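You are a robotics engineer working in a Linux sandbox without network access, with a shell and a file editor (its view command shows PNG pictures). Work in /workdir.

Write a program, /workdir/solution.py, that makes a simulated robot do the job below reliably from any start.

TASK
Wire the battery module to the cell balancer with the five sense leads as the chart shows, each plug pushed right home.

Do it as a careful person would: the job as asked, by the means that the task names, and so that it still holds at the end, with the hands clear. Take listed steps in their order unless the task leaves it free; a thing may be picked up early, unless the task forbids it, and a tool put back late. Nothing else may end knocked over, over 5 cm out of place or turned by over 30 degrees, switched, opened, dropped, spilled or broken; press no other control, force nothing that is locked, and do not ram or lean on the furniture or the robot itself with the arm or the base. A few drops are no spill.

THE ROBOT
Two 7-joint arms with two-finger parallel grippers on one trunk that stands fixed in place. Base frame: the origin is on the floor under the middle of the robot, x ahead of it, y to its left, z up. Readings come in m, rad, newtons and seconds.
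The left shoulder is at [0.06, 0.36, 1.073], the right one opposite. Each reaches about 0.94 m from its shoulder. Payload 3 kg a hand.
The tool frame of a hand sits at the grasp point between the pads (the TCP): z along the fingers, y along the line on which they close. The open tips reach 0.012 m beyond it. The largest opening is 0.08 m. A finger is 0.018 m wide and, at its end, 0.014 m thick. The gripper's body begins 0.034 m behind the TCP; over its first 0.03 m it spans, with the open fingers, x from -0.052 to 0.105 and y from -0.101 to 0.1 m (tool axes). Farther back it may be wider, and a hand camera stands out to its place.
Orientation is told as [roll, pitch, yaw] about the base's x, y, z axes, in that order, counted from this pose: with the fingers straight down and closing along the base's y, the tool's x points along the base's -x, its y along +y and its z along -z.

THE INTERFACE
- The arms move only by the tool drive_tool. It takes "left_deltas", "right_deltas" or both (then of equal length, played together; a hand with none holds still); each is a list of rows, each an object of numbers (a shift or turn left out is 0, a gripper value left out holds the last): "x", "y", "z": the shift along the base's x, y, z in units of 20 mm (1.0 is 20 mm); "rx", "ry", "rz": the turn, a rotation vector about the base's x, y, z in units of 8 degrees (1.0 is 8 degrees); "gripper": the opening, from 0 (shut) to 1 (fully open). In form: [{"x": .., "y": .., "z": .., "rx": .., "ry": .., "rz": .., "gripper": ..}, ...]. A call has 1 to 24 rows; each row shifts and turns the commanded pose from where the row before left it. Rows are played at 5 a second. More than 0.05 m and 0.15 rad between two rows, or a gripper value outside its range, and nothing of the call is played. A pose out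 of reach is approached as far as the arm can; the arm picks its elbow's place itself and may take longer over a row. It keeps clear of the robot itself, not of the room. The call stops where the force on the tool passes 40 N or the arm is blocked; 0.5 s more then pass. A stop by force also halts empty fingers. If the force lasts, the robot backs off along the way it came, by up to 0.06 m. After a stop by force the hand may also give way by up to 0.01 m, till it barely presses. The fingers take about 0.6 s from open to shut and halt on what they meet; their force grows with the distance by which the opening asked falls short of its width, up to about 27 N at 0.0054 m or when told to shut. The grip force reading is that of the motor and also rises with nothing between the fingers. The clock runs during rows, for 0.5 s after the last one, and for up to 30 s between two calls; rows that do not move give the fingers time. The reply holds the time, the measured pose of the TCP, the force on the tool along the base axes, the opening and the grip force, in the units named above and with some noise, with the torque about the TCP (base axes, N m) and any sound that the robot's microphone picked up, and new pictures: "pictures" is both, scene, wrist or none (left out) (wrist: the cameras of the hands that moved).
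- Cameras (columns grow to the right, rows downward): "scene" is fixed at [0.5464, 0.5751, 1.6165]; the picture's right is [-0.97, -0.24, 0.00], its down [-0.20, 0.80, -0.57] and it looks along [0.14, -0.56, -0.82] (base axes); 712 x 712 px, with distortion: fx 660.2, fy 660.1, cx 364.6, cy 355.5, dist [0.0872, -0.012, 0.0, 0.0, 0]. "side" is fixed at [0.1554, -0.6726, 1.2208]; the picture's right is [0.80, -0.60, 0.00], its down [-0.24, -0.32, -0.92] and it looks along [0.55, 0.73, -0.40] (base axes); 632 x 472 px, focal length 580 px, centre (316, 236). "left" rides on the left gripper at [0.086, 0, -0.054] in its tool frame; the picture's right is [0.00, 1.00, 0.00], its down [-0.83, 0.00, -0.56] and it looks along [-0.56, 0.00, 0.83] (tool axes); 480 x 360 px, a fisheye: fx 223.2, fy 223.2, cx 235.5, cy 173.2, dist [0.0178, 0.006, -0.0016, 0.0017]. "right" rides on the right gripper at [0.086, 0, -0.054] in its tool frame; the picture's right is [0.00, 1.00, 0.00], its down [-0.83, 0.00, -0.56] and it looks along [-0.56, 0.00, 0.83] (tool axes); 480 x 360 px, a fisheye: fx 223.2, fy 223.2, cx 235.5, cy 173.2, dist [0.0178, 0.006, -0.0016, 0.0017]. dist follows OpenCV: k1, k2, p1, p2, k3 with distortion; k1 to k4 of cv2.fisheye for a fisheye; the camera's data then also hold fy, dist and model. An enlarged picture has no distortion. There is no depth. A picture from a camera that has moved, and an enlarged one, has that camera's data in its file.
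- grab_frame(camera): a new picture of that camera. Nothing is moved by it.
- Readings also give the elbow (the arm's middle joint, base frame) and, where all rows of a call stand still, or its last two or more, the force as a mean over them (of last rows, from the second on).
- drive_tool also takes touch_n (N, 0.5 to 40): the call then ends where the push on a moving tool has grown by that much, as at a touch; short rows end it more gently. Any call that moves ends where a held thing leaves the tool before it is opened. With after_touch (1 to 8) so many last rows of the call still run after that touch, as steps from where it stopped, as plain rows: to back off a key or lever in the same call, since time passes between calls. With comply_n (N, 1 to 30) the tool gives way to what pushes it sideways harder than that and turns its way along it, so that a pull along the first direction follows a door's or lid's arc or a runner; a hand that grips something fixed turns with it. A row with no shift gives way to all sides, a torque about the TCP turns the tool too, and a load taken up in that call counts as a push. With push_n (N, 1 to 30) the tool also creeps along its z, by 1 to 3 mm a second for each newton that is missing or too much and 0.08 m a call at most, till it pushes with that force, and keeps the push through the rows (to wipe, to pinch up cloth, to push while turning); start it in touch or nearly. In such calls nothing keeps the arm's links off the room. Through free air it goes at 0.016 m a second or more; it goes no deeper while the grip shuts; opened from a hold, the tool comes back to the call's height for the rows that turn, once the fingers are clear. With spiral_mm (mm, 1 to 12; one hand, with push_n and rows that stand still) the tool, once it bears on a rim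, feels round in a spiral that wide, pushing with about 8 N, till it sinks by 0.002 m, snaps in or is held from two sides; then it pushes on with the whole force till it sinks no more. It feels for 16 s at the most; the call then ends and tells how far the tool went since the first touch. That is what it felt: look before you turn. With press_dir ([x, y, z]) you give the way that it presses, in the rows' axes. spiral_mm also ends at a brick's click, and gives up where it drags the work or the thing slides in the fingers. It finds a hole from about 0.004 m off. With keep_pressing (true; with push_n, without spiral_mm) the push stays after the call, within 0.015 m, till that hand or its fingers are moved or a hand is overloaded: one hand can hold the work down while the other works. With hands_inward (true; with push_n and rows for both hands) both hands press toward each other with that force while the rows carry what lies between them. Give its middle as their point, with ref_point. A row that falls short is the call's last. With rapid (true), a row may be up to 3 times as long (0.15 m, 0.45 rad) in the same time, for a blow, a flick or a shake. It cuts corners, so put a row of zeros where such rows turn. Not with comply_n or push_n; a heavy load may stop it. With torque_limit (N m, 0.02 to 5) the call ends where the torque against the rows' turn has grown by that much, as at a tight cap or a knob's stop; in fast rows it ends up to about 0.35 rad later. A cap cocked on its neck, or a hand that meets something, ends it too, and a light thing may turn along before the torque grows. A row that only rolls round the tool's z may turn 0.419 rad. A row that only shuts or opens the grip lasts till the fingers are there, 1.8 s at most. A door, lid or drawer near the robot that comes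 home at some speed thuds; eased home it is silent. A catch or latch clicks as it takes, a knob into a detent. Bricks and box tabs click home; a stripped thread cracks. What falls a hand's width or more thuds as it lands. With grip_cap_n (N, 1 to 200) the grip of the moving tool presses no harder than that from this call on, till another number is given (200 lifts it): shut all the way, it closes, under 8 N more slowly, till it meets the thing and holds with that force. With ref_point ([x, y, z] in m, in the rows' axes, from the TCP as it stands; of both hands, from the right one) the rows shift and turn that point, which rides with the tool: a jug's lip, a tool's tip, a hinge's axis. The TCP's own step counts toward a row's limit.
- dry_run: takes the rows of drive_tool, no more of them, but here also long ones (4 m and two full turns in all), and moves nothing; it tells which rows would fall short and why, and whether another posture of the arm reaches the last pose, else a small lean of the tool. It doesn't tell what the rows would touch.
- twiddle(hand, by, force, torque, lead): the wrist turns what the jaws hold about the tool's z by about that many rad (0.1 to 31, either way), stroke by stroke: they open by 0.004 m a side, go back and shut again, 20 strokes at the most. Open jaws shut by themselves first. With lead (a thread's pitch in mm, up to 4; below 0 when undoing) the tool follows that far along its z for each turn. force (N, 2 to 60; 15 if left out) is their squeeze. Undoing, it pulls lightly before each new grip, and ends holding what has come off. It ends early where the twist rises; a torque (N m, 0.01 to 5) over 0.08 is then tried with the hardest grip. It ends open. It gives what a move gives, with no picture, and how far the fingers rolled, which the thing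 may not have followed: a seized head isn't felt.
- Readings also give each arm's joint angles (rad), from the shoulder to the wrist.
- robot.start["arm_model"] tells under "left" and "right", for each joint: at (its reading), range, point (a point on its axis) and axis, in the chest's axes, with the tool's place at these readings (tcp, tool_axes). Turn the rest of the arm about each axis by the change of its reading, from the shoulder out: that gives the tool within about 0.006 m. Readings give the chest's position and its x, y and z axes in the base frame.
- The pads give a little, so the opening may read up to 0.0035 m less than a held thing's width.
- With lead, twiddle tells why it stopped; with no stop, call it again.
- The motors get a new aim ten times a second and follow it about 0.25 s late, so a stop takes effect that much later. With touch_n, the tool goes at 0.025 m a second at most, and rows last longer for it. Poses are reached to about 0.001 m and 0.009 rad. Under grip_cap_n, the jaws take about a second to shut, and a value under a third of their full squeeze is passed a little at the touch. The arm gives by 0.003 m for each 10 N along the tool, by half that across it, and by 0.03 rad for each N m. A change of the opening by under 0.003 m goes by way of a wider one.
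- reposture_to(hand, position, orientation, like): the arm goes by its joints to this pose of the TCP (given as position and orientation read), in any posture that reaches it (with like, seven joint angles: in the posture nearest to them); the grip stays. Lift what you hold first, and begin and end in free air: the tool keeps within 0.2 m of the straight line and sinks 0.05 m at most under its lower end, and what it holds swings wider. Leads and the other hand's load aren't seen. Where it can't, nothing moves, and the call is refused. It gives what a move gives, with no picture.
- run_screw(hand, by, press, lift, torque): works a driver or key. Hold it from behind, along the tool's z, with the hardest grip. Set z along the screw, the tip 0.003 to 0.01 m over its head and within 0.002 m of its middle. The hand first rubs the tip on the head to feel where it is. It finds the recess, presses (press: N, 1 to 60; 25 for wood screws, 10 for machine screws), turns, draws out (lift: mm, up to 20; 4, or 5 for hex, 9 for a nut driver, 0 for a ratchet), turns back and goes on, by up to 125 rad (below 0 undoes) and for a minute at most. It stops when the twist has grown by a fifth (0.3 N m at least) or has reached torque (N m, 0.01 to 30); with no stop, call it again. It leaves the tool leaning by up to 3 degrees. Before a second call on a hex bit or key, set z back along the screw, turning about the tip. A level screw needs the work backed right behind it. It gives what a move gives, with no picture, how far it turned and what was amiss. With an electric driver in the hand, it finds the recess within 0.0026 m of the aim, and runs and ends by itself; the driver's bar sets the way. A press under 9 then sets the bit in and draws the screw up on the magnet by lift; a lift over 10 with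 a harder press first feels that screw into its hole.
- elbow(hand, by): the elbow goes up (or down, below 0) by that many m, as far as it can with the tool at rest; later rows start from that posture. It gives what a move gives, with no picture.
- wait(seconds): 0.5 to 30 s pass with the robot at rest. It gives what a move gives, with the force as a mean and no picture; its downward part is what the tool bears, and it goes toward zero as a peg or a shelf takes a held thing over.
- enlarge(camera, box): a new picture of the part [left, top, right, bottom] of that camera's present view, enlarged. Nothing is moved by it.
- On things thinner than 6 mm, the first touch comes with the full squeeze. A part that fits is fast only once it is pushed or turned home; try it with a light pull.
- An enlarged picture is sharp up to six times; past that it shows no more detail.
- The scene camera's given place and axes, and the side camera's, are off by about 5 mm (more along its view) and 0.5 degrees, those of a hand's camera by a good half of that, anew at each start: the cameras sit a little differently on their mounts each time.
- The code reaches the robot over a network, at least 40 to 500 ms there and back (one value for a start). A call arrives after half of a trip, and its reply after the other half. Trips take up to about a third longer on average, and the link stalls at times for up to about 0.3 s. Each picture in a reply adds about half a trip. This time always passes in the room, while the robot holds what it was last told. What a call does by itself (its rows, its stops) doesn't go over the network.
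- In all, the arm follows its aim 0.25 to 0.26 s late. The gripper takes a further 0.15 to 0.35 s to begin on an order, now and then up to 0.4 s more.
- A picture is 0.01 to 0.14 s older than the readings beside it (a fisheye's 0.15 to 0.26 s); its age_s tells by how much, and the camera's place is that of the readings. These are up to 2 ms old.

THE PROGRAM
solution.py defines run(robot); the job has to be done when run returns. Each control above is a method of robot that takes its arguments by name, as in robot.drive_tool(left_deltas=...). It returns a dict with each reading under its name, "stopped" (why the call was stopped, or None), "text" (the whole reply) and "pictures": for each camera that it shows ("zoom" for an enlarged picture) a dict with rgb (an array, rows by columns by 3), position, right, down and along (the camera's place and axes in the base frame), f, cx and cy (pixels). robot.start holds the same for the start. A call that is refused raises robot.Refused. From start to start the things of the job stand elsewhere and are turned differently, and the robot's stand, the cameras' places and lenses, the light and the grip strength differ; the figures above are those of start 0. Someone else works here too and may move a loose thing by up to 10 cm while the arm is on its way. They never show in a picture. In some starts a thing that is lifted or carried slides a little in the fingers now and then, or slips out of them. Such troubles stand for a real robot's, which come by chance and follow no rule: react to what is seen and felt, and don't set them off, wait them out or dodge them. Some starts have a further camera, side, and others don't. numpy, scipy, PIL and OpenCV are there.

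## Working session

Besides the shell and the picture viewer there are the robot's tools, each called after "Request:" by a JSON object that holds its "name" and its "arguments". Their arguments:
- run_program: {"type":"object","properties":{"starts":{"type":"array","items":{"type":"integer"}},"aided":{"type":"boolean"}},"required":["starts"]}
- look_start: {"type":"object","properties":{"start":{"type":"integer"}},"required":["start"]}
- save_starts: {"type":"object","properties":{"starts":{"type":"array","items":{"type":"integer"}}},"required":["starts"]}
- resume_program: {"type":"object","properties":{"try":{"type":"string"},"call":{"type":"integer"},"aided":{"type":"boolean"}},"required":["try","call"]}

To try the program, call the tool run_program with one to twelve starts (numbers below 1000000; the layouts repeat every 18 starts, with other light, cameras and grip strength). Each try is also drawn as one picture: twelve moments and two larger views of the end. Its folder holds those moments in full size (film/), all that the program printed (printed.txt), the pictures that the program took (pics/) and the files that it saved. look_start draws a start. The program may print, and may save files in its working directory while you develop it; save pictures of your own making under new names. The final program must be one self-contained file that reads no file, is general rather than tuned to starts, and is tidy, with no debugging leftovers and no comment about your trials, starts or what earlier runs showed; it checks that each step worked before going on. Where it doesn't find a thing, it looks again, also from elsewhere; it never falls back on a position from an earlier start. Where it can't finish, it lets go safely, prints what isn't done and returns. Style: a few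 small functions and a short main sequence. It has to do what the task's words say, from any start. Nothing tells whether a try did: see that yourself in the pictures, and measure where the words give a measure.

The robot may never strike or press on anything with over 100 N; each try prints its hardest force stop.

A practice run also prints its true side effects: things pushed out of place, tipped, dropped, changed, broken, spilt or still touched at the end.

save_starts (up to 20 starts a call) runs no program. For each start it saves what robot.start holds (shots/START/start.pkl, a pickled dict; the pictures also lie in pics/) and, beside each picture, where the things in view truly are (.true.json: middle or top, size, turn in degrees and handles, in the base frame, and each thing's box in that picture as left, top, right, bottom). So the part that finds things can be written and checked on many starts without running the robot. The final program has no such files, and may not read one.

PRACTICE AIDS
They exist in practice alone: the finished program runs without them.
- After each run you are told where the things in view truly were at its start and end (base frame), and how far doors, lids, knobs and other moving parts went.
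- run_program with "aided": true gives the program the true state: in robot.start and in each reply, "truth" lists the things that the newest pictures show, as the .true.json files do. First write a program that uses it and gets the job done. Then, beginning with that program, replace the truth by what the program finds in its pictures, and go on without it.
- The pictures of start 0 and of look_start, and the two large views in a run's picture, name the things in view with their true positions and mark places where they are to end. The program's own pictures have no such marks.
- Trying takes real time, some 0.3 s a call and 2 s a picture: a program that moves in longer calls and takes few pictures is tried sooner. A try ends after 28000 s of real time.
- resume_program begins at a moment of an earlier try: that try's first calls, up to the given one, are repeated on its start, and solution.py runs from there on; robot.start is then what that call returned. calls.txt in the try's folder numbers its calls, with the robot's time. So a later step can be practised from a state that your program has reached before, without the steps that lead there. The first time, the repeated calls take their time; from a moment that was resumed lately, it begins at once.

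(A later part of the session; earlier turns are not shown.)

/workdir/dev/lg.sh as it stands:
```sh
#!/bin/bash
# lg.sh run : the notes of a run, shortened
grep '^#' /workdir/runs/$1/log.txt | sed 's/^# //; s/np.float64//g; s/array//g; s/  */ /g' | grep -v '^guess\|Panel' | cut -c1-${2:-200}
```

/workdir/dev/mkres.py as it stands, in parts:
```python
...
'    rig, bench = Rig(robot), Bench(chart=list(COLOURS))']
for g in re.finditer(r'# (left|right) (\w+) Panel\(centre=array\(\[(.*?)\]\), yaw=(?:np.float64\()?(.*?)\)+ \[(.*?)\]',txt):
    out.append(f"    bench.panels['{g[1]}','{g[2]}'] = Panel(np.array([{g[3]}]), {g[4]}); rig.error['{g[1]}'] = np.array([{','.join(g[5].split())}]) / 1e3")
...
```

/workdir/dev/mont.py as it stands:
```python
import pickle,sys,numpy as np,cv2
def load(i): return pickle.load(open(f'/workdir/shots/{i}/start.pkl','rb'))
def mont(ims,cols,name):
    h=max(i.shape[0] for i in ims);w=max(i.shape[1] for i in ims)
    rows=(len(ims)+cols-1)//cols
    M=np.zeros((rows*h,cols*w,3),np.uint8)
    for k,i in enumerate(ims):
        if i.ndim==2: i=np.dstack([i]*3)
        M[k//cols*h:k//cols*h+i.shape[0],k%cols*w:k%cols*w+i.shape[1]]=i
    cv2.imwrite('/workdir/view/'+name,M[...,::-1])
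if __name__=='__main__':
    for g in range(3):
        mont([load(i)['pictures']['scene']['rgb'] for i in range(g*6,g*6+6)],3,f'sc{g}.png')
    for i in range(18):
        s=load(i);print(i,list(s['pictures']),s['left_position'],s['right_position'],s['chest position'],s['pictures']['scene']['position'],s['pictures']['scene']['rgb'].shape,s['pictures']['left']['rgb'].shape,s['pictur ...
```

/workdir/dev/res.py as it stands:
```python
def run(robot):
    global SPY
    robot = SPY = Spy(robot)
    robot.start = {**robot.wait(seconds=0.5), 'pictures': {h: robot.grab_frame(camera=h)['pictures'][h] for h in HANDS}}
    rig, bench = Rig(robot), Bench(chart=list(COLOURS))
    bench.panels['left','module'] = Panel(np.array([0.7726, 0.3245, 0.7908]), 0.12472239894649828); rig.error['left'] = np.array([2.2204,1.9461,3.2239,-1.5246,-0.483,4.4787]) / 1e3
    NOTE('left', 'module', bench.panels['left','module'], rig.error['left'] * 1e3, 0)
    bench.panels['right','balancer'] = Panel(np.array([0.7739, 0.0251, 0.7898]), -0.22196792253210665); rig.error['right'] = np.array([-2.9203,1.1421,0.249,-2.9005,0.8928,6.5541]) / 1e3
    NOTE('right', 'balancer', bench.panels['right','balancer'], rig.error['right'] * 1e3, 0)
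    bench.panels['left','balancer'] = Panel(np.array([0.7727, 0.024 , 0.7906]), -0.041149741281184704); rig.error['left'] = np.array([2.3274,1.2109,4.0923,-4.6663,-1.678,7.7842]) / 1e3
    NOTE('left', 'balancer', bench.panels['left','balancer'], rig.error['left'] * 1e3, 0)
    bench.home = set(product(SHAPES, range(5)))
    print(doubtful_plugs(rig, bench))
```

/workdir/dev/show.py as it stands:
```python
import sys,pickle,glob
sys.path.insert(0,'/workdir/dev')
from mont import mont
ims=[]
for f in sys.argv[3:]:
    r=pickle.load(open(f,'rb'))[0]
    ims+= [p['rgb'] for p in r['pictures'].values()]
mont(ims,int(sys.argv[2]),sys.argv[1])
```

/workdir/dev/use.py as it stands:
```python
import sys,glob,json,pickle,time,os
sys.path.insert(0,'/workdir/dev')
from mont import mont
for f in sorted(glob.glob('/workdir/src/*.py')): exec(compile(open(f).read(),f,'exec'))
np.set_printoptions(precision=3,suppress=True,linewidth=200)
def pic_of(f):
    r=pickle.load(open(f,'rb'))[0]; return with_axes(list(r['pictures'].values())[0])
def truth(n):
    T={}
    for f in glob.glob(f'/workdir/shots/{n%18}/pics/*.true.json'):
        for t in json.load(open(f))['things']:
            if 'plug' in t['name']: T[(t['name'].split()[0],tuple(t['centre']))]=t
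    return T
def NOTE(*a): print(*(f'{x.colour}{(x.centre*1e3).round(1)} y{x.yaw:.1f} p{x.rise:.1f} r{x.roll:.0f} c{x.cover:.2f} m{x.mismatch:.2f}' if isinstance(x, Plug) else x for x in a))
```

View /workdir/view/a.png

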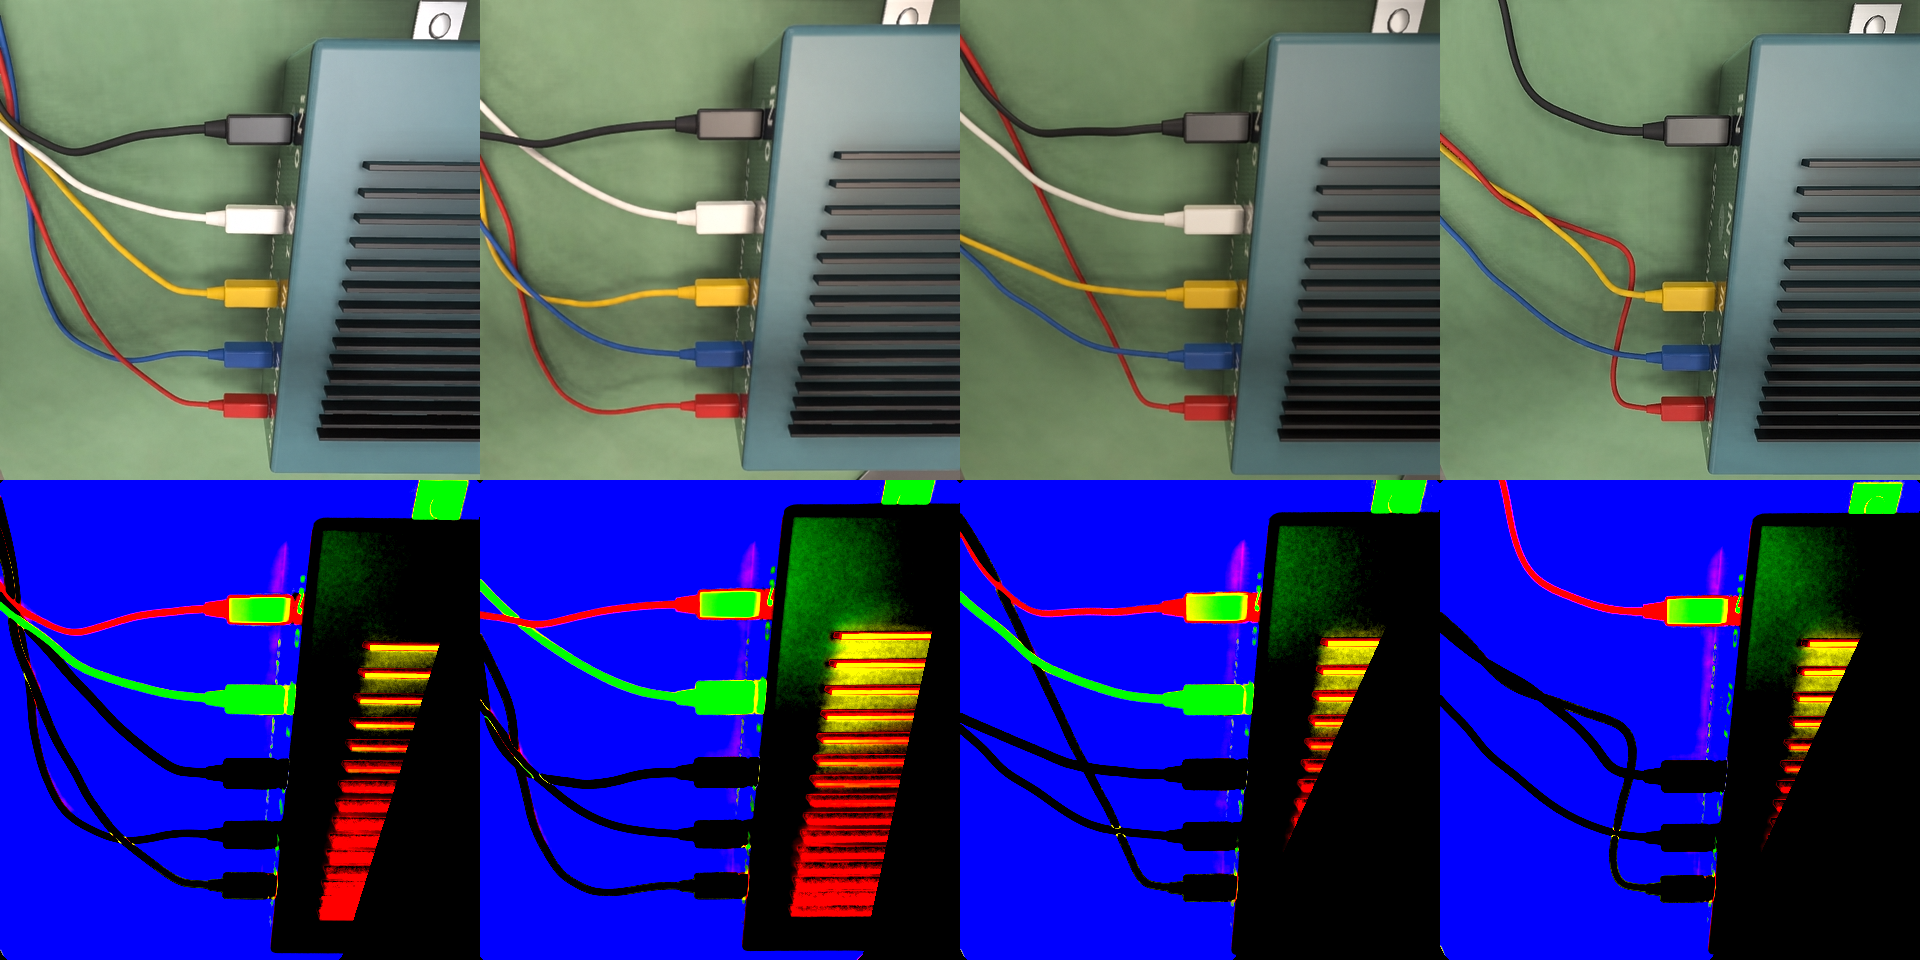

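```bash
cd /workdir && dev/lg.sh 017_start100 220 | grep -v "^fit\|^true"
```

```text
ends m0(113,125,90)0 b0(102,-115,-88)28 m1(152,143,85)0 b1(199,-95,-95)0 m2(32,174,91)ch b2(48,-60,-94)ch m3(141,139,88)0 b3(156,-100,-91)0 m4(22,36,66)Xh b4(82,-186,-95)0
STEP ('balancer', 2) shift right (118, 18, 0.004)
ends m0(113,125,90)0 b0(103,-114,-86)28 m1(152,143,85)0 b1(199,-96,-95)0 m2(34,130,89)ch b2(131,-91,-100)0 m3(141,139,88)0 b3(156,-100,-92)0 m4(24,37,59)Xh b4(82,-186,-95)0
STEP ('module', 2) shift left (15, -42, 0.011)
ends m0(113,125,91)0 b0(102,-114,-85)ch m1(152,143,85)0 b1(199,-96,-95)0 m2(180,141,92)0 b2(127,-77,-102)0 m3(141,139,89)0 b3(156,-100,-91)0 m4(25,35,56)Xh b4(82,-186,-95)0
STEP ('balancer', 0) shift right (-15, -42, 0.004)
ends m0(112,121,91)0 b0(143,-103,-94)0 m1(152,143,84)0 b1(199,-96,-95)0 m2(180,140,96)0 b2(131,-72,-89)0 m3(141,139,88)0 b3(156,-100,-91)0 m4(27,37,52)Xh b4(82,-185,-93)0
STEP ('balancer', 4) haul right (0, 18.0, -0.005)
haul [([ 0.553 , 0.0732, 1.1907, -70. , 0. ]), ([ 0.553 , -0.0868, 1.1907, -70. , 0. ])] [0.671 0.1336 0.747 ]
ends m0(112,119,90)0 b0(148,-96,-54)0/0.08 m1(151,143,85)0 b1(198,-95,-95)0 m2(173,77,92)0 b2(111,-58,-53)0 m3(141,139,88)0 b3(156,-100,-91)0 m4(171,-61,61)0 b4(123,-295,-90)0
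STEP ('module', 3) plug_in left (0, 18.0, -0.005)
held seen [ 0. -0. 0.3] -1.4 true [(([-1. , -0.1, 1.2]), (-1.0))]
depth [ 1.0462 0.0194 -0.1824 0.2332 -1.0973] True
ends m0(112,117,86)0 b0(148,-99,-55)0/0.05 m1(152,143,87)0 b1(198,-95,-95)0 m2(174,77,92)0 b2(108,-59,-50)0 b3(155,-98,-90)0 m4(178,-65,70)0 b4(133,-289,-67)0
STEP ('balancer', 2) plug_in right (0, 18.0, -0.005)
held seen [-0. -0. 1.2] -3.8 true [(([ 1.2, -0.3, -0.5]), (-0.1))]
depth [-1.3359 -2.0604 1.5477 0.0889 -2.3964] True
ends m0(112,117,86)0 b0(147,-102,-65)0 m1(152,143,87)0 b1(199,-95,-95)0 m2(187,76,96)0 b3(156,-98,-90)0 m4(178,-61,77)0 b4(133,-289,-67)0
STEP ('balancer', 0) plug_in right (0, 18.0, -0.005)
held seen [ 0. -0. 5.] -14.3 true [(([-0.6, 0.3, 1.5]), (-0.0))]
depth [ 1.3917 -2.6604 0.9579 0.7756 -8.2944] True
ends m0(112,116,85)0 m1(152,143,87)0 b1(198,-96,-95)0 m2(187,77,95)0 b3(155,-98,-90)0 m4(178,-65,73)0 b4(133,-285,-59)0
STEP ('balancer', 1) plug_in right (0, 18.0, -0.005)
held seen [0. 0. 4.4] -17.2 true [(([ 2.5, 0.1, -0.2]), (0.2))]
depth [-2.225 -2.4604 0.6272 0.4851 -8.923 ] True
ends m0(112,117,86)0 m1(152,128,85)0 m2(187,77,96)0 b3(155,-98,-90)0 m4(173,-66,81)0 b4(132,-288,-59)0
STEP ('balancer', 4) plug_in right (0, 18.0, -0.005)
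held seen [ 0. -0. 0.4] -2.9 true [(([ 2.6, 0.1, -0.8]), (0.2))]
depth [-2.2747 -2.7604 1.9553 1.4851 -1.9431] True
ends m0(112,116,85)0 m1(152,128,85)0 m2(187,77,96)0 b3(155,-98,-90)0 m4(171,-66,83)0
STEP ('module', 4) plug_in left (0, 18.0, -0.005)
held seen [-0. -0. -1.8] 8.6 true [(([ 0.2, -0.1, -2.2]), (9.9))]
depth [ 0.3611 0.0177 1.0934 -0.0926 -2.3007] True
TROUBLE the left hand did not reach its place (stopped in row 5 (left hand): the force on the tool passed its limit at 57 N (the readings are from after the stop); the commanded pose is now the measured one)
ends m0(111,116,87)0 m1(158,95,100)0 m2(161,70,118)0 b3(156,-98,-90)0
STEP ('module', 2) plug_in left (0, 18.0, -0.005)
TROUBLE the left hand did not reach its place (stopped in row 8 (left hand): the force on the tool passed its limit at 48 N (the readings are from after the stop); the commanded pose is now the measured one)
ends m0(110,123,89)0 m1(159,96,99)0 m2(162,77,122)-15 b3(156,-98,-90)0
STEP ('balancer', 3) plug_in right (0, 18.0, -0.005)
held seen [ 0. -0. 4.9] -14.8 true [(([ 1. , -0.3, 1.2]), (1.4))]
depth [ 0.1644 -2.4604 0.5188 1.1186 -8.9204] True
ends m0(110,122,89)0 m1(157,95,94)0 m2(159,-142,64)15/0.33
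STEP ('module', 1) plug_in left (0, 18.0, -0.005)
TROUBLE something lies under the fingers
ends m0(110,123,88)0 m1(155,86,114)15 m2(126,92,105)15
STEP ('module', 0) plug_in left (0, 18.0, -0.005)
TROUBLE a lead lies over the plug
ends m0(110,123,89)15 m1(172,77,138)-15 m2(129,101,107)15
STEP ('module', 2) plug_in left (15, 18.0, -0.005)
TROUBLE there is no room for the hand at the plug
ends m0(110,123,88)15 m1(136,-33,-73)15 m2(129,100,104)-15
STEP ('module', 1) plug_in left (15, 18.0, -0.005)
TROUBLE the plug is not in the fingers as it should be
ends m0(110,122,88)15 m1(183,67,118)-15 m2(128,101,103)-15
STEP ('module', 0) plug_in left (15, 18.0, -0.005)
held seen [0. 0. 1.5] 3.3 true [(([ 1.5, -0.5, -1.1]), (-2.0))]
depth [-29.1524 -0.4812 0.5149 -0.1563 3.1612] False
held seen [ 0. -0. -0.3] -1.4 true [(([ 1.3, 0.3, -1.3]), (3.0))]
depth [-28.5514 1.4195 0.5178 -0.1209 -1.4415] False
TROUBLE the plug did not go home
ends m0(171,98,92)-15 m1(217,88,130)-15 m2(129,115,74)-15
STEP ('module', 2) plug_in left (-15, 18.0, -0.005)
held seen [ 0. -0. 0.4] -0.0 true [(([-0.4, 0.9, 0. ]), (0.9))]
depth [-0.0079 -0.4807 0.2891 -0.1069 -1.2696] True
ends m0(173,96,84)-15 m1(180,-28,96)-15
STEP ('module', 1) plug_in left (-15, 18.0, -0.005)
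held seen [-0. 0. 0.6] -0.0 true [(([ 1.3, -0.2, 0.4]), (1.7))]
depth [-1.1788 -0.0807 0.7891 -0.1212 -1.8997] True
ends m0(173,96,82)-15
STEP ('module', 0) plug_in left (-15, 18.0, -0.005)
held seen [0. 0. 3.5] -0.5 true [(([-0.6, 0.3, 3.3]), (2.3))]
depth [ 0.7185 0.0193 -0.069 -0.0417 -2.6638] True
gaps {'m0': -0.5, 'm1': 0.1, 'm2': 0.2, 'm3': -0.0, 'm4': 0.0}
gaps {'b0': 14.5, 'b1': 14.5, 'b2': 0.2, 'b3': -0.2, 'b4': -0.1}
PRESSED ('balancer', 0) True
PRESSED ('balancer', 1) False
ends b1(110,288,140)ch
STEP ('balancer', 1) shift left (0, -20, 0.004)
TROUBLE the left hand did not reach its place (stopped in row 19 (left hand): the force on the tool passed its limit at 46 N (the readings are from after the stop); the commanded pose is now the measured one)
ends b1(112,109,179)c
STEP ('balancer', 1) shift left (180, 18, 0.004)
ends b1(166,-58,-99)15
STEP ('balancer', 1) plug_in right (15, 18.0, -0.005)
held seen [0. 0. 0.6] -0.0 true [(([1.3, 0.4, 0.1]), (-1.0))]
depth [-0.8193 -2.4605 0.7913 0.04 -0.6965] True
gaps {'m0': -0.5, 'm1': 3.3, 'm2': 0.3, 'm3': -0.0, 'm4': 0.1}
gaps {'b0': 15.0, 'b1': 0.2, 'b2': 0.2, 'b3': -0.1, 'b4': -0.0}
PRESSED ('balancer', 0) True
PRESSED ('module', 1) True
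gaps {'m0': -0.4, 'm1': 0.2, 'm2': 0.2, 'm3': -0.0, 'm4': 0.0}
gaps {'b0': 14.7, 'b1': 0.2, 'b2': 0.1, 'b3': -0.1, 'b4': -0.0}
```

```bash
cd /workdir && grep -n "TROUBLE\|force on the tool" runs/017_start100/log.txt | cut -c1-120; awk '/STEP \(.module., 4\) plug_in/{f=1} f{print; n++} n>62{exit}' runs/017_start100/log.txt | grep -v "^# fit\|guess" | sed 's/np.float64//g' | cut -c1-250
```

```text
61:45 70.7 drive l 1 [0.5918, 0.4274, 0.7624] [0.2, 42.0, 95.0] F [-0.3, -0.1, -0.2] w 0.0112 q [-0.1, 0.7, -0.3, 2.0, 1
82:61 99.7 drive r 1 [0.642, -0.0382, 0.7626] [-0.4, 42.2, -92.3] F [0.4, 0.1, 0.4] w 0.0113 q [0.3, 0.8, 0.1, 1.8, 1.2,
278:209 397.8 drive l 8 [0.6948, 0.2255, 0.8734] [-1.0, -8.9, -0.9] F [3.6, -13.7, -4.6] w 0.0236 q [0.2, 0.5, 0.0, 2.0,
279:# TROUBLE the left hand did not reach its place (stopped in row 5 (left hand): the force on the tool passed its limi
285:213 407.2 drive l 18 [0.6498, 0.2313, 0.8675] [-0.9, -8.9, 43.3] F [6.1, -14.8, -5.0] w 0.0245 q [0.5, 0.4, -0.2, 2.
286:# TROUBLE the left hand did not reach its place (stopped in row 8 (left hand): the force on the tool passed its limi
338:253 486.2 drive l 1 [0.6236, 0.3902, 0.7661] [-0.3, -18.2, 98.0] F [-0.9, -1.0, 1.5] w 0.0291 q [0.5, 0.7, -0.5, 2.1
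339:# TROUBLE something lies under the fingers
359:# TROUBLE a lead lies over the plug
379:# TROUBLE there is no room for the hand at the plug
398:# TROUBLE the plug is not in the fingers as it should be
443:330 669.0 drive l 1 [0.6041, 0.4452, 0.7608] [-0.3, -17.8, 95.2] F [-1.2, 0.3, 0.9] w 0.0112 q [0.8, 0.9, -0.8, 2.1,
446:# TROUBLE the plug did not go home
576:422 856.6 drive l 24 [0.6425, 0.1266, 0.8326] [1.8, 24.2, 9.1] F [6.0, 13.7, -3.2] w 0.011 q [0.4, 0.8, -0.1, 1.5, 0
577:# TROUBLE the left hand did not reach its place (stopped in row 19 (left hand): the force on the tool passed its lim
578:423 860.3 drive l 3 [0.6445, 0.1322, 0.7758] [0.3, 24.3, 8.5] F [3.0, 8.0, -0.4] w 0.011 q [0.4, 0.9, -0.1, 1.5, 0.3
# STEP ('module', 4) plug_in left (0, 18.0, -0.005)
193 365.7 drive r 3 [0.5911, -0.228, 0.9287] [0.5, -10.1, 0.1] F [-0.6, 0.3, -0.6] w 0.0239 q [0.9, 0.2, -0.6, 2.3, 0.1, 0.5, 0.2]
194 369.3 drive l 14 [0.5418, 0.1282, 0.8645] [-0.1, -10.6, 82.7] F [-0.7, 0.1, 0.1] w 0.0217 q [0.7, 0.3, -0.2, 2.2, -0.2, 0.7, 2.1]
195 enlarge left [98, 63, 233, 197]
196 371.6 drive l 6 [0.6031, 0.1246, 0.8404] [0.3, -18.3, 82.7] F [-0.4, -0.3, -0.3] w 0.0217 q [0.8, 0.6, -0.4, 2.0, -0.2, 0.8, 2.1]
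197 enlarge left [151, 45, 318, 212]
# true [([0.601, 0.135, 0.751], 167.0, 90)]
198 374.1 drive l 3 [0.6005, 0.1329, 0.7774] [0.2, -10.7, 80.0] F [0.1, -0.1, 0.1] w 0.028 q [0.7, 0.6, -0.3, 2.0, 0.0, 0.6, 1.9]
199 375.2 drive l 2 [0.6007, 0.1307, 0.7797] [0.2, -10.7, 80.0] F [-1.1, 0.7, -0.3] w 0.028 q [0.7, 0.6, -0.3, 2.0, 0.0, 0.6, 1.9]
200 376.6 drive l 1 [0.6006, 0.1315, 0.7607] [0.2, -10.7, 80.0] F [0.7, 0.5, 0.0] w 0.028 q [0.7, 0.7, -0.3, 2.0, 0.0, 0.5, 1.9]
201 377.9 drive l 1 [0.6008, 0.1309, 0.7629] [0.1, -10.7, 80.0] F [-1.2, -1.0, 3.4] w 0.0109 q [0.7, 0.7, -0.3, 2.0, 0.0, 0.5, 1.9]
202 379.1 drive l 2 [0.5991, 0.1183, 0.8215] [0.3, -10.7, 80.0] F [0.3, 0.4, -1.0] w 0.0109 q [0.8, 0.6, -0.3, 2.0, 0.0, 0.7, 1.9]
203 382.4 drive l 13 [0.6357, 0.1871, 0.8416] [-0.2, 11.9, 0.3] F [9.1, -12.2, -4.4] w 0.011 q [0.2, 0.6, 0.0, 1.9, 0.0, 0.9, 0.2]
204 enlarge left [154, 162, 311, 320]
# held seen [-0.  -0.  -1.8] 8.6 true [(array([ 0.2, -0.1, -2.2]), (9.9))]
205 384.5 drive l 5 [0.7252, 0.1981, 0.8049] [0.3, -9.2, -0.3] F [0.1, 0.3, 0.7] w 0.0109 q [0.3, 0.7, -0.0, 1.8, -0.1, 0.5, 0.3]
206 392.7 drive l 2 [0.7558, 0.1947, 0.8052] [0.5, -7.1, -0.1] F [-2.7, 1.2, -0.3] w 0.0109 q [0.3, 0.8, -0.0, 1.6, -0.0, 0.6, 0.3] the left tool went since the first touch: [0.0141, -0.003, 0.0008] heard: snap stopped in row 2 (left hand): it sank a
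# depth [ 0.3611  0.0177  1.0934 -0.0926 -2.3007] True
207 394.1 drive l 1 [0.7558, 0.1947, 0.8053] [0.5, -7.1, -0.1] F [-0.1, -0.5, 0.1] w 0.0216 q [0.3, 0.8, -0.0, 1.6, -0.0, 0.6, 0.3]
208 395.2 drive l 2 [0.7561, 0.1942, 0.8538] [0.0, -7.1, 0.0] F [0.3, -0.9, -0.7] w 0.0218 q [0.2, 0.7, -0.0, 1.6, -0.0, 0.7, 0.3]
209 397.8 drive l 8 [0.6948, 0.2255, 0.8734] [-1.0, -8.9, -0.9] F [3.6, -13.7, -4.6] w 0.0236 q [0.2, 0.5, 0.0, 2.0, -0.0, 0.5, 0.2] stops so far: 1, the hardest at 57 N stopped in row 5 (left hand): the force on the tool passed its limit at 57 N (th
# TROUBLE the left hand did not reach its place (stopped in row 5 (left hand): the force on the tool passed its limit at 57 N (the readings are from after the stop); the commanded pose is now the measured one)
210 399.5 drive r 5 [0.5936, -0.1234, 0.9281] [0.3, -10.0, 0.0] F [0.3, -0.2, -0.5] w 0.0239 q [1.0, 0.3, -0.5, 2.2, 0.1, 0.5, 0.4] stops so far: 1, the hardest at 57 N
211 grab_frame left None
212 grab_frame right None
# ends m0(111,116,87)0 m1(158,95,100)0 m2(161,70,118)0 b3(156,-98,-90)0
# STEP ('module', 2) plug_in left (0, 18.0, -0.005)
213 407.2 drive l 18 [0.6498, 0.2313, 0.8675] [-0.9, -8.9, 43.3] F [6.1, -14.8, -5.0] w 0.0245 q [0.5, 0.4, -0.2, 2.1, -0.0, 0.5, 1.1] stops so far: 2, the hardest at 57 N stopped in row 8 (left hand): the force on the tool passed its limit at 48 N (
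# TROUBLE the left hand did not reach its place (stopped in row 8 (left hand): the force on the tool passed its limit at 48 N (the readings are from after the stop); the commanded pose is now the measured one)
214 409.9 drive l 1 [0.6509, 0.224, 0.8659] [-1.4, -8.8, 43.2] F [3.0, -6.5, -3.6] w 0.0359 q [0.5, 0.4, -0.2, 2.1, -0.0, 0.5, 1.1] stops so far: 2, the hardest at 57 N
215 411.0 drive l 2 [0.6504, 0.2204, 0.9096] [0.1, -8.7, 42.9] F [7.6, -20.1, -11.9] w 0.0377 q [0.5, 0.4, -0.2, 2.1, -0.1, 0.6, 1.1] stops so far: 2, the hardest at 57 N
216 413.4 drive l 8 [0.5914, 0.3849, 0.9359] [0.1, -10.3, 0.6] F [-0.6, -0.2, 0.3] w 0.035 q [0.2, 0.1, -0.2, 2.4, 0.1, 0.5, -0.1] heard: pop stops so far: 2, the hardest at 57 N
217 grab_frame left None
218 grab_frame right None
# ends m0(110,123,89)0 m1(159,96,99)0 m2(162,77,122)-15 b3(156,-98,-90)0
# STEP ('balancer', 3) plug_in right (0, 18.0, -0.005)
219 421.3 drive r 14 [0.5576, -0.1581, 0.8681] [0.5, -9.9, -90.3] F [-0.6, 0.5, -0.2] w 0.0221 q [1.2, 0.5, -0.8, 2.2, 0.3, 0.7, 1.8] stops so far: 2, the hardest at 57 N
220 enlarge right [236, 51, 378, 193]
221 423.6 drive r 6 [0.6184, -0.1593, 0.836] [0.1, -17.8, -90.1] F [-0.7, 0.2, 0.3] w 0.0221 q [1.1, 0.7, -0.8, 1.9, 0.3, 0.8, 1.8] stops so far: 2, the hardest at 57 N
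222 enlarge right [141, 37, 326, 222]
# true [([0.618, -0.165, 0.747], 179.0, 90)]
223 426.4 drive r 3 [0.6185, -0.1552, 0.7789] [0.1, -17.8, -90.6] F [-0.3, -0.5, -0.3] w 0.0221 q [1.1, 0.8, -0.7, 1.9, 0.3, 0.7, 1.8] stops so far: 2, the hardest at 57 N
224 427.6 drive r 2 [0.6189, -0.1564, 0.7768] [0.1, -17.2, -90.6] F [-0.2, 0.6, -0.2] w 0.0221 q [1.1, 0.8, -0.7, 1.9, 0.3, 0.7, 1.8] stops so far: 2, the hardest at 57 N
225 429.0 drive r 1 [0.6196, -0.1576, 0.758] [0.2, -17.3, -90.6] F [0.7, 0.3, 0.2] w 0.0221 q [1.0, 0.9, -0.6, 1.9, 0.4, 0.7, 1.8] stops so far: 2, the hardest at 57 N
226 430.1 drive r 1 [0.6195, -0.1576, 0.758] [0.1, -17.2, -91.1] F [0.3, 0.9, 0.3] w 0.011 q [1.0, 0.9, -0.7, 1.9, 0.4, 0.7, 1.8] stops so far: 2, the hardest at 57 N
227 431.2 drive r 2 [0.6191, -0.1451, 0.8176] [0.1, -17.3, -91.1] F [0.4, -0.4, -0.2] w 0.0109 q [1.1, 0.8, -0.7, 1.9, 0.3, 0.8, 1.9] stops so far: 2, the hardest at 57 N
228 435.0 drive r 14 [0.6324, -0.0637, 0.8391] [-0.1, 12.4, 0.0] F [0.2, -0.3, -0.2] w 0.0109 q [0.6, 0.7, -0.2, 1.6, 0.3, 1.0, 0.3] stops so far: 2, the hardest at 57 N
229 enlarge right [148, 162, 322, 337]
# held seen [ 0.  -0.   4.9] -14.8 true [(array([ 1. , -0.3,  1.2]), (1.4))]
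230 437.6 drive r 7 [0.7236, -0.0628, 0.7966] [0.2, -25.6, -0.2] F [0.0, 0.0, 0.8] w 0.0109 q [0.8, 0.9, -0.4, 1.7, 0.1, 0.2, 0.4] stops so far: 2, the hardest at 57 N
231 444.9 drive r 2 [0.7443, -0.0657, 0.7959] [0.0, -25.0, 0.1] F [-1.0, 1.0, 0.4] w 0.0109 q [0.7, 0.9, -0.3, 1.7, 0.1, 0.2, 0.4] the right tool went since the first touch: [0.0069, -0.0029, -0.0001] stops so far: 2, the hardest at 57 N stopped in r
232 446.3 drive r 1 [0.7443, -0.0656, 0.796] [0.1, -25.0, 0.1] F [-0.5, 0.0, 2.3] w 0.0117 q [0.7, 0.9, -0.3, 1.7, 0.1, 0.2, 0.4] stops so far: 2, the hardest at 57 N
233 447.2 drive r 1 [0.7455, -0.0641, 0.8001] [-0.3, -18.0, -0.2] F [-1.0, -3.8, 0.5] w 0.0119 q [0.7, 0.9, -0.3, 1.6, 0.2, 0.4, 0.4] stops so far: 2, the hardest at 57 N
234 448.7 drive r 1 [0.7457, -0.0644, 0.8] [-0.2, -18.1, -0.4] F [-2.8, -3.2, -0.5] w 0.0113 q [0.7, 0.9, -0.3, 1.6, 0.2, 0.4, 0.4] stops so far: 2, the hardest at 57 N
235 454.7 drive r 2 [0.7525, -0.0655, 0.8004] [1.5, -17.1, 0.7] F [-1.3, -0.4, 0.3] w 0.0113 q [0.6, 0.9, -0.2, 1.5, 0.2, 0.4, 0.3] the right tool went since the first touch: [0.0057, -0.0015, 0.0005] heard: snap stops so far: 2, the hardest at 57 N 
# depth [ 0.1644 -2.4604  0.5188  1.1186 -8.9204] True
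236 456.0 drive r 1 [0.7525, -0.0656, 0.8004] [1.5, -17.1, 0.7] F [0.8, 0.6, -0.2] w 0.0223 q [0.6, 0.9, -0.2, 1.5, 0.2, 0.4, 0.3] stops so far: 2, the hardest at 57 N
237 457.2 drive r 2 [0.753, -0.065, 0.8485] [-0.1, -16.9, 1.1] F [0.9, -0.1, -0.6] w 0.0223 q [0.6, 0.8, -0.3, 1.6, 0.1, 0.5, 0.4] stops so far: 2, the hardest at 57 N
238 458.5 drive l 3 [0.5932, 0.3749, 0.9296] [0.2, -10.3, 0.1] F [-0.3, -0.4, -0.8] w 0.0351 q [0.2, 0.1, -0.2, 2.4, 0.1, 0.5, -0.1] stops so far: 2, the hardest at 57 N
```

```bash
cd /workdir && cat dev/sv.py; ls runs/017_start100/film; cat runs/017_start100/printed.txt
```

```text
"""sv.py run out first last : surveys side by side, turned so that the robot is at the bottom"""
import sys,pickle,re,cv2,numpy as np
sys.path.insert(0,'/workdir/dev')
from mont import mont
d='/workdir/runs/'+sys.argv[1]; L=open(d+'/log.txt').read().split('\n')
ns=[int(l.split()[0]) for l,m in zip(L,L[1:]) if 'grab_frame left' in l and 'grab_frame right' in m][1:]
ims=[]
for n in ns[int(sys.argv[2]):int(sys.argv[3])]:
    a=[list(pickle.load(open(f'{d}/p{k:03d}.pkl','rb'))[0]['pictures'].values())[0]['rgb'][20:240][::-1,::-1] for k in (n,n+1)]
    im=np.ascontiguousarray(np.hstack(a)); cv2.putText(im,str(n),(5,20),0,0.7,(255,255,0),2); ims.append(im)
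mont(ims,2,'a.png'); print(ns)
00_0s.png
01_40s.png
02_78s.png
03_121s.png
04_174s.png
05_251s.png
06_313s.png
07_445s.png
08_626s.png
09_771s.png
10_902s.png
11_1010s.png
Not plugged right home: IN 0
{'shift': 5, 'haul': 1, 'plug_in': 17, 'trouble': 8, 'press': 4}
```

```bash
cd /workdir && python3 dev/show.py a.png 3 runs/017_start100/p{195,197,204,211,212,217}.pkl
```

```text
(no output)
```

View /workdir/view/a.png

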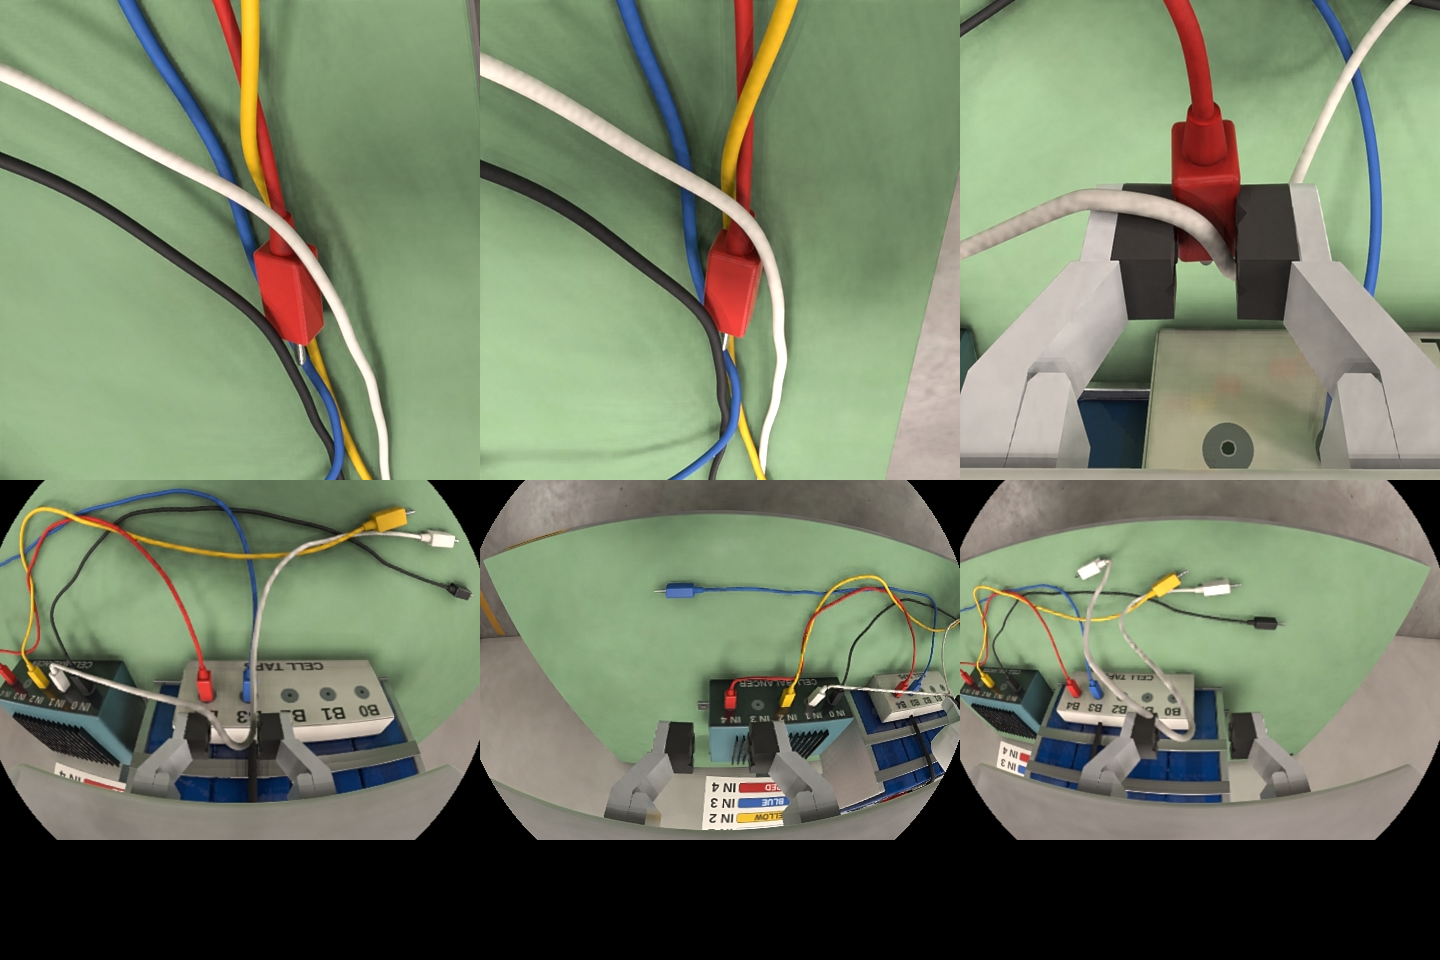

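```bash
cd /workdir && dev/lg.sh 017_start91 220 | grep -v "^fit\|^true"
```

```text
ends m0(4,108,78)ch b0(118,-118,-102)0 m1(180,171,91)0 b1(179,-52,-114)0 m2(55,62,106)ch b2(-4,-172,-84)ch m3(160,155,84)0 b3(206,-68,-90)0 m4(64,29,91)ch b4(94,-207,-95)0
STEP ('module', 4) shift left (242, 18, 0.004)
ends m0(5,101,77)ch b0(119,-122,-100)0 m1(179,171,91)0 b1(178,-52,-114)0 m2(55,61,105)ch b2(-5,-172,-84)ch m3(160,154,85)0 b3(206,-68,-90)0 m4(123,27,92)0 b4(91,-178,-92)0
STEP ('module', 2) shift left (28, -42, 0.004)
ends m0(5,102,76)ch b0(119,-122,-100)0 m1(180,172,91)0 b1(179,-52,-114)0 m2(123,39,98)0 b2(-4,-165,-84)ch m3(160,155,85)0 b3(206,-68,-90)0 m4(123,28,92)0/0.29 b4(91,-178,-92)0
STEP ('module', 0) shift left (15, -20, 0.004)
ends m0(141,91,91)0 b0(119,-122,-100)0 m1(180,171,91)0 b1(178,-52,-114)0 m2(124,39,96)0 b2(-4,-165,-84)ch m3(160,155,85)0 b3(206,-68,-90)0 m4(123,29,92)0/0.30 b4(91,-179,-92)0
STEP ('balancer', 2) shift right (0, -32, 0.004)
ends m0(143,95,90)0 b0(119,-122,-101)0 m1(179,171,91)0 b1(178,-52,-114)0 m2(123,42,99)0 b2(171,-190,-92)0 m3(160,155,84)0 b3(206,-68,-90)0 m4(123,29,93)0/0.50 b4(91,-179,-92)0
STEP ('balancer', 2) plug_in right (0, 18.0, -0.005)
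held seen [-0. 0. 2.5] -11.9 true [(([ 1.6, 0.5, -2.9]), (1.1))]
depth [ 0.2128 -0.5929 2.4354 0.229 -10.0111] True
ends m0(142,95,89)0 b0(119,-122,-101)0/0.24 m1(180,171,90)0 b1(179,-53,-110)0 m2(123,42,98)0 m3(160,155,84)0 b3(206,-68,-90)0 b4(91,-178,-93)0
STEP ('module', 2) plug_in left (0, 18.0, -0.005)
TROUBLE the plug is no longer where it was
ends m0(142,95,89)0 b0(119,-122,-101)0/0.24 m1(180,170,90)0 b1(179,-54,-110)0 m2(123,42,98)15 m3(160,155,84)0 b3(206,-68,-90)0 b4(91,-178,-93)0
STEP ('module', 3) plug_in left (0, 18.0, -0.005)
held seen [-0. -0. -1.] -1.0 true [(([ 0.1, 0.3, -2. ]), (1.0))]
depth [-0.055 -0.7435 1.0438 -0.1635 -1.9374] True
ends m0(143,96,85)0 b0(119,-122,-101)0/0.25 m1(180,171,91)0 b1(179,-54,-110)0 m2(123,42,97)15 b3(203,-80,-80)0 m4(124,29,92)-15/0.25 b4(91,-178,-92)0
STEP ('balancer', 4) plug_in right (0, 18.0, -0.005)
held seen [-0. 0. 1.9] -2.4 true [(([ 1.7, 0. , -1.4]), (0.8))]
depth [-2.4435 -1.0938 2.2577 0.1893 -3.1984] True
ends m0(143,96,86)0 b0(119,-122,-104)ch/0.44 m1(180,171,90)0 b1(179,-54,-110)0 m2(123,43,96)15 b3(203,-80,-79)0
STEP ('balancer', 1) plug_in left (0, 18.0, -0.005)
held seen [ 0. -0. -0.1] 1.4 true [(([-1. , 0.3, -1. ]), (-1.0))]
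depth [ 0.9575 -0.453 1.3815 0.291 -1.4962] True
ends m0(143,97,87)0 b0(120,-123,-104)ch/0.45 m1(179,162,87)0 m2(123,43,96)15 b3(203,-80,-79)0
STEP ('balancer', 3) plug_in right (0, 18.0, -0.005)
held seen [ 0. -0. 2.8] -1.9 true [(([ 0.5, -0.2, 0.1]), (0.2))]
depth [-1.7048 -0.6939 1.4125 -0.4769 -2.4323] True
ends m0(143,96,88)0 b0(120,-122,-104)ch/0.45 m1(179,162,87)0 m2(123,43,96)15 m4(123,31,107)-28/0.33
STEP ('module', 1) plug_in left (0, 18.0, -0.005)
held seen [ 0. -0. 1.7] -0.5 true [(([ 0.2, -0.1, 0.8]), (-0.0))]
depth [ 0.1948 -1.0436 1.0008 0.358 -1.4031] True
ends m0(143,97,88)0 b0(119,-122,-104)ch/0.45 m2(123,43,97)ch/0.06 m4(123,31,106)-28/0.33
STEP ('module', 2) shift left (0, -32, 0.004)
TROUBLE the plug is no longer where it was
ends m0(143,97,88)0 b0(119,-122,-104)ch/0.45 m2(124,-51,-92)28/0.28
STEP ('balancer', 0) shift left (-15, -32, 0.004)
TROUBLE a lead lies over the plug
ends m0(143,97,88)0 b0(120,-122,-104)ch/0.45 m2(123,43,98)ch/0.07 m4(122,31,107)-28/0.34
STEP ('module', 2) shift left (0, -42, 0.004)
TROUBLE the plug is no longer where it was
ends m0(143,97,87)0 b0(120,-123,-104)ch/0.45 m2(123,43,98)ch/0.06 m4(123,31,108)-28/0.32
STEP ('balancer', 0) shift left (-15, -42, 0.004)
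TROUBLE the plug is not in the fingers as it should be
ends m0(143,96,90)0 b0(118,-125,-109)ch/0.29 m2(124,40,89)-28/0.07 m4(119,33,133)ch/0.26
STEP ('module', 4) shift left (0, 0, 0.004)
TROUBLE a lead lies over the plug
ends m0(143,96,91)0 b0(118,-125,-108)ch/0.30 m2(124,40,88)-28/0.07 m4(119,33,133)ch/0.26
STEP ('module', 0) shift left (0, 18.0, -0.005)
ends m0(183,107,94)0 b0(113,-107,85)ch m2(126,41,82)ch/0.04 m4(118,37,154)ch/0.19
STEP ('balancer', 0) shift left (-52, 18, -0.004)
ends m0(158,7,110)0 b0(176,-144,-83)0/0.12 m2(38,-295,21)Xh m4(121,-6,121)-28/0.10
STEP ('module', 0) plug_in left (0, 18.0, -0.005)
held seen [-0. 0. -1.2] -6.7 true [(([ 0.5, 0.4, -1.8]), (-3.1))]
depth [ 0.7673 -0.5404 0.6284 -0.1077 -2.9662] True
ends b0(173,-131,-171)0 m2(32,-290,14)Xh m4(151,21,117)-15/0.08
STEP ('balancer', 0) plug_in left (0, 18.0, -0.005)
held seen [-0. 0. 3.7] -6.2 true [(([ 0.8, -0.8, 2.4]), (-3.0))]
depth [-0.1366 0.0491 -0.5097 -0.1067 -1.919 ] True
ends m2(110,-8,24)15 m4(151,23,118)-15/0.15
STEP ('module', 2) plug_in left (15, 18.0, -0.005)
held seen [ 0. -0. 3.3] -1.4 true [(([ 0.7, -0.2, 1.7]), (-0.9))]
depth [-0.5688 -0.6434 1.0864 -0.2054 -0.9258] True
ends m4(140,19,121)ch/0.09
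STEP ('module', 4) shift left (15, 0, 0.011)
ends m4(178,78,94)0
STEP ('module', 4) plug_in left (0, 18.0, -0.005)
held seen [ 0. -0. 1.8] 1.0 true [(([-2. , -0.8, 1.1]), (-0.2))]
depth [ 1.7798 -0.3444 1.5768 -1.8189 -1.3369] True
gaps {'m0': -1.1, 'm1': 0.1, 'm2': -0.0, 'm3': 0.3, 'm4': 0.4}
gaps {'b0': 14.1, 'b1': 0.2, 'b2': 14.1, 'b3': -0.0, 'b4': -0.5}
PRESSED ('balancer', 0) True
PRESSED ('balancer', 2) False
ends b2(42,54,7)Xh
gaps {'m0': -1.0, 'm1': -0.0, 'm2': 0.1, 'm3': 0.4, 'm4': 0.3}
TROUBLE the right hand did not reach its place (None)
```

```bash
cd /workdir && cat dev/t25.py; cat dev/t21.py; cat dev/mkres.py
```

```text
"""top views of first surveys with traced leads"""
from rp import *
NOTE=lambda *a:None
def trace(bench,plug):
    at,yaw=plug.at([-0.024,0,0]),plug.yaw; at[2]=bench.top('left')+0.002
    turns=np.arange(-24,25,3); out=[]
    for _ in range(24):
        rays=np.array([at-np.outer(np.linspace(0.004,0.03,14),heading(yaw+t)) for t in turns])
        sc=bench.shows(plug.colour,rays).mean(1); k=np.argmax(sc-abs(turns)/150)
        yaw+=turns[k]; at=at-0.012*heading(yaw); out.append((at,yaw,sc[k]))
    return out
def topview(bench,pics):
    xs=bench.front+0.04-np.arange(0,0.3,0.001); ys=bench.middle+0.52-np.arange(0,1.0,0.001)
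    grid=np.stack(np.meshgrid(xs,ys,[bench.top('left')+0.002],indexing='ij'),-1)[:,:,0]
    a,b=[sample(p,p['rgb'],grid) for p in pics]
    im=np.where((grid[...,1:2]>bench.middle),a,b)
    return np.ascontiguousarray(im),lambda p:(int((ys[0]-p[1])*1000),int((xs[0]-p[0])*1000))
if __name__=='__main__':
  ims=[]
  for run in sys.argv[1:]:
    d,L,bench,E,ns=load_run(run); pics,T=survey_at(d,bench,E,ns[0]); bench.views=[coloured(p) for p in pics]
    im,px=topview(bench,pics); cv2.putText(im,str(int(run.split('start')[1])%18),(5,20),0,0.7,(255,255,0),2)
    for h,pic in zip(HANDS,bench.views):
        for p in find_plugs(pic,np.array([bench.front-0.06,pic['position'][1],bench.top(h)]),(0.44,0.7),bench.solids()):
            if bench.front-p.centre[0]<0.07:
                for at,yaw,sc in trace(bench,p): cv2.circle(im,px(at),2,(255,0,255) if sc>0.45 else (0,255,255),-1)
    ims.append(im)
  mont(ims,2,'a.png')
from rp import *
class R:
    def __init__(s,pics): s.pics=dict(zip(HANDS,pics))
    def place(s,h): return lookout(bench,h)
    def look(s,h): return s.pics[h]
import use
use.LOOKOUTS=use.LOOKOUTS[:1]
N=use.NOTE; use.NOTE=lambda *a: N(*a) if a[0]!='fit' else None
for arg in sys.argv[1:]:
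  run,*ks=arg.split(':')
  d,L,bench,E,ns=load_run(run); print('==',run)
  for k in ks:
    pics,T=survey_at(d,bench,E,ns[int(k)]); survey(R(pics),bench); t0=time.time(); a,s,g=next_step(bench); print(' ->',a.__name__,s,g.hand,g.style,round(time.time()-t0,1),{s[0][0]+str(s[1]):round(float(plugging_cost(bench,s)),1) for s in bench.ends})
    if a is not plug_in:
        g.turn=180*round(g.turn/180); bench.loose=[o for o in bench.loose if o is not bench.ends[s]]
        t0=time.time(); print('   ',free_spot(bench,s,g,far_end(bench,s)),round(time.time()-t0,1))
"""mkres.py RUN 'body' : extra file that restores what the run knew and then runs body"""
import sys,re
txt=open(f'/workdir/runs/{sys.argv[1]}/log.txt').read()
out=['def run(robot):','    global SPY','    robot = SPY = Spy(robot)',
"    robot.start = {**robot.wait(seconds=0.5), 'pictures': {h: robot.grab_frame(camera=h)['pictures'][h] for h in HANDS}}",
'    rig, bench = Rig(robot), Bench(chart=list(COLOURS))']
for g in re.finditer(r'# (left|right) (\w+) Panel\(centre=array\(\[(.*?)\]\), yaw=(?:np.float64\()?(.*?)\)+ \[(.*?)\]',txt):
    out.append(f"    bench.panels['{g[1]}','{g[2]}'] = Panel(np.array([{g[3]}]), {g[4]}); rig.error['{g[1]}'] = np.array([{','.join(g[5].split())}]) / 1e3")
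    out.append(f"    NOTE('{g[1]}', '{g[2]}', bench.panels['{g[1]}','{g[2]}'], rig.error['{g[1]}'] * 1e3, 0)")
out+=['    '+l for l in sys.argv[2].split('\n')]
open('/workdir/dev/res.py','w').write('\n'.join(out)+'\n')
```

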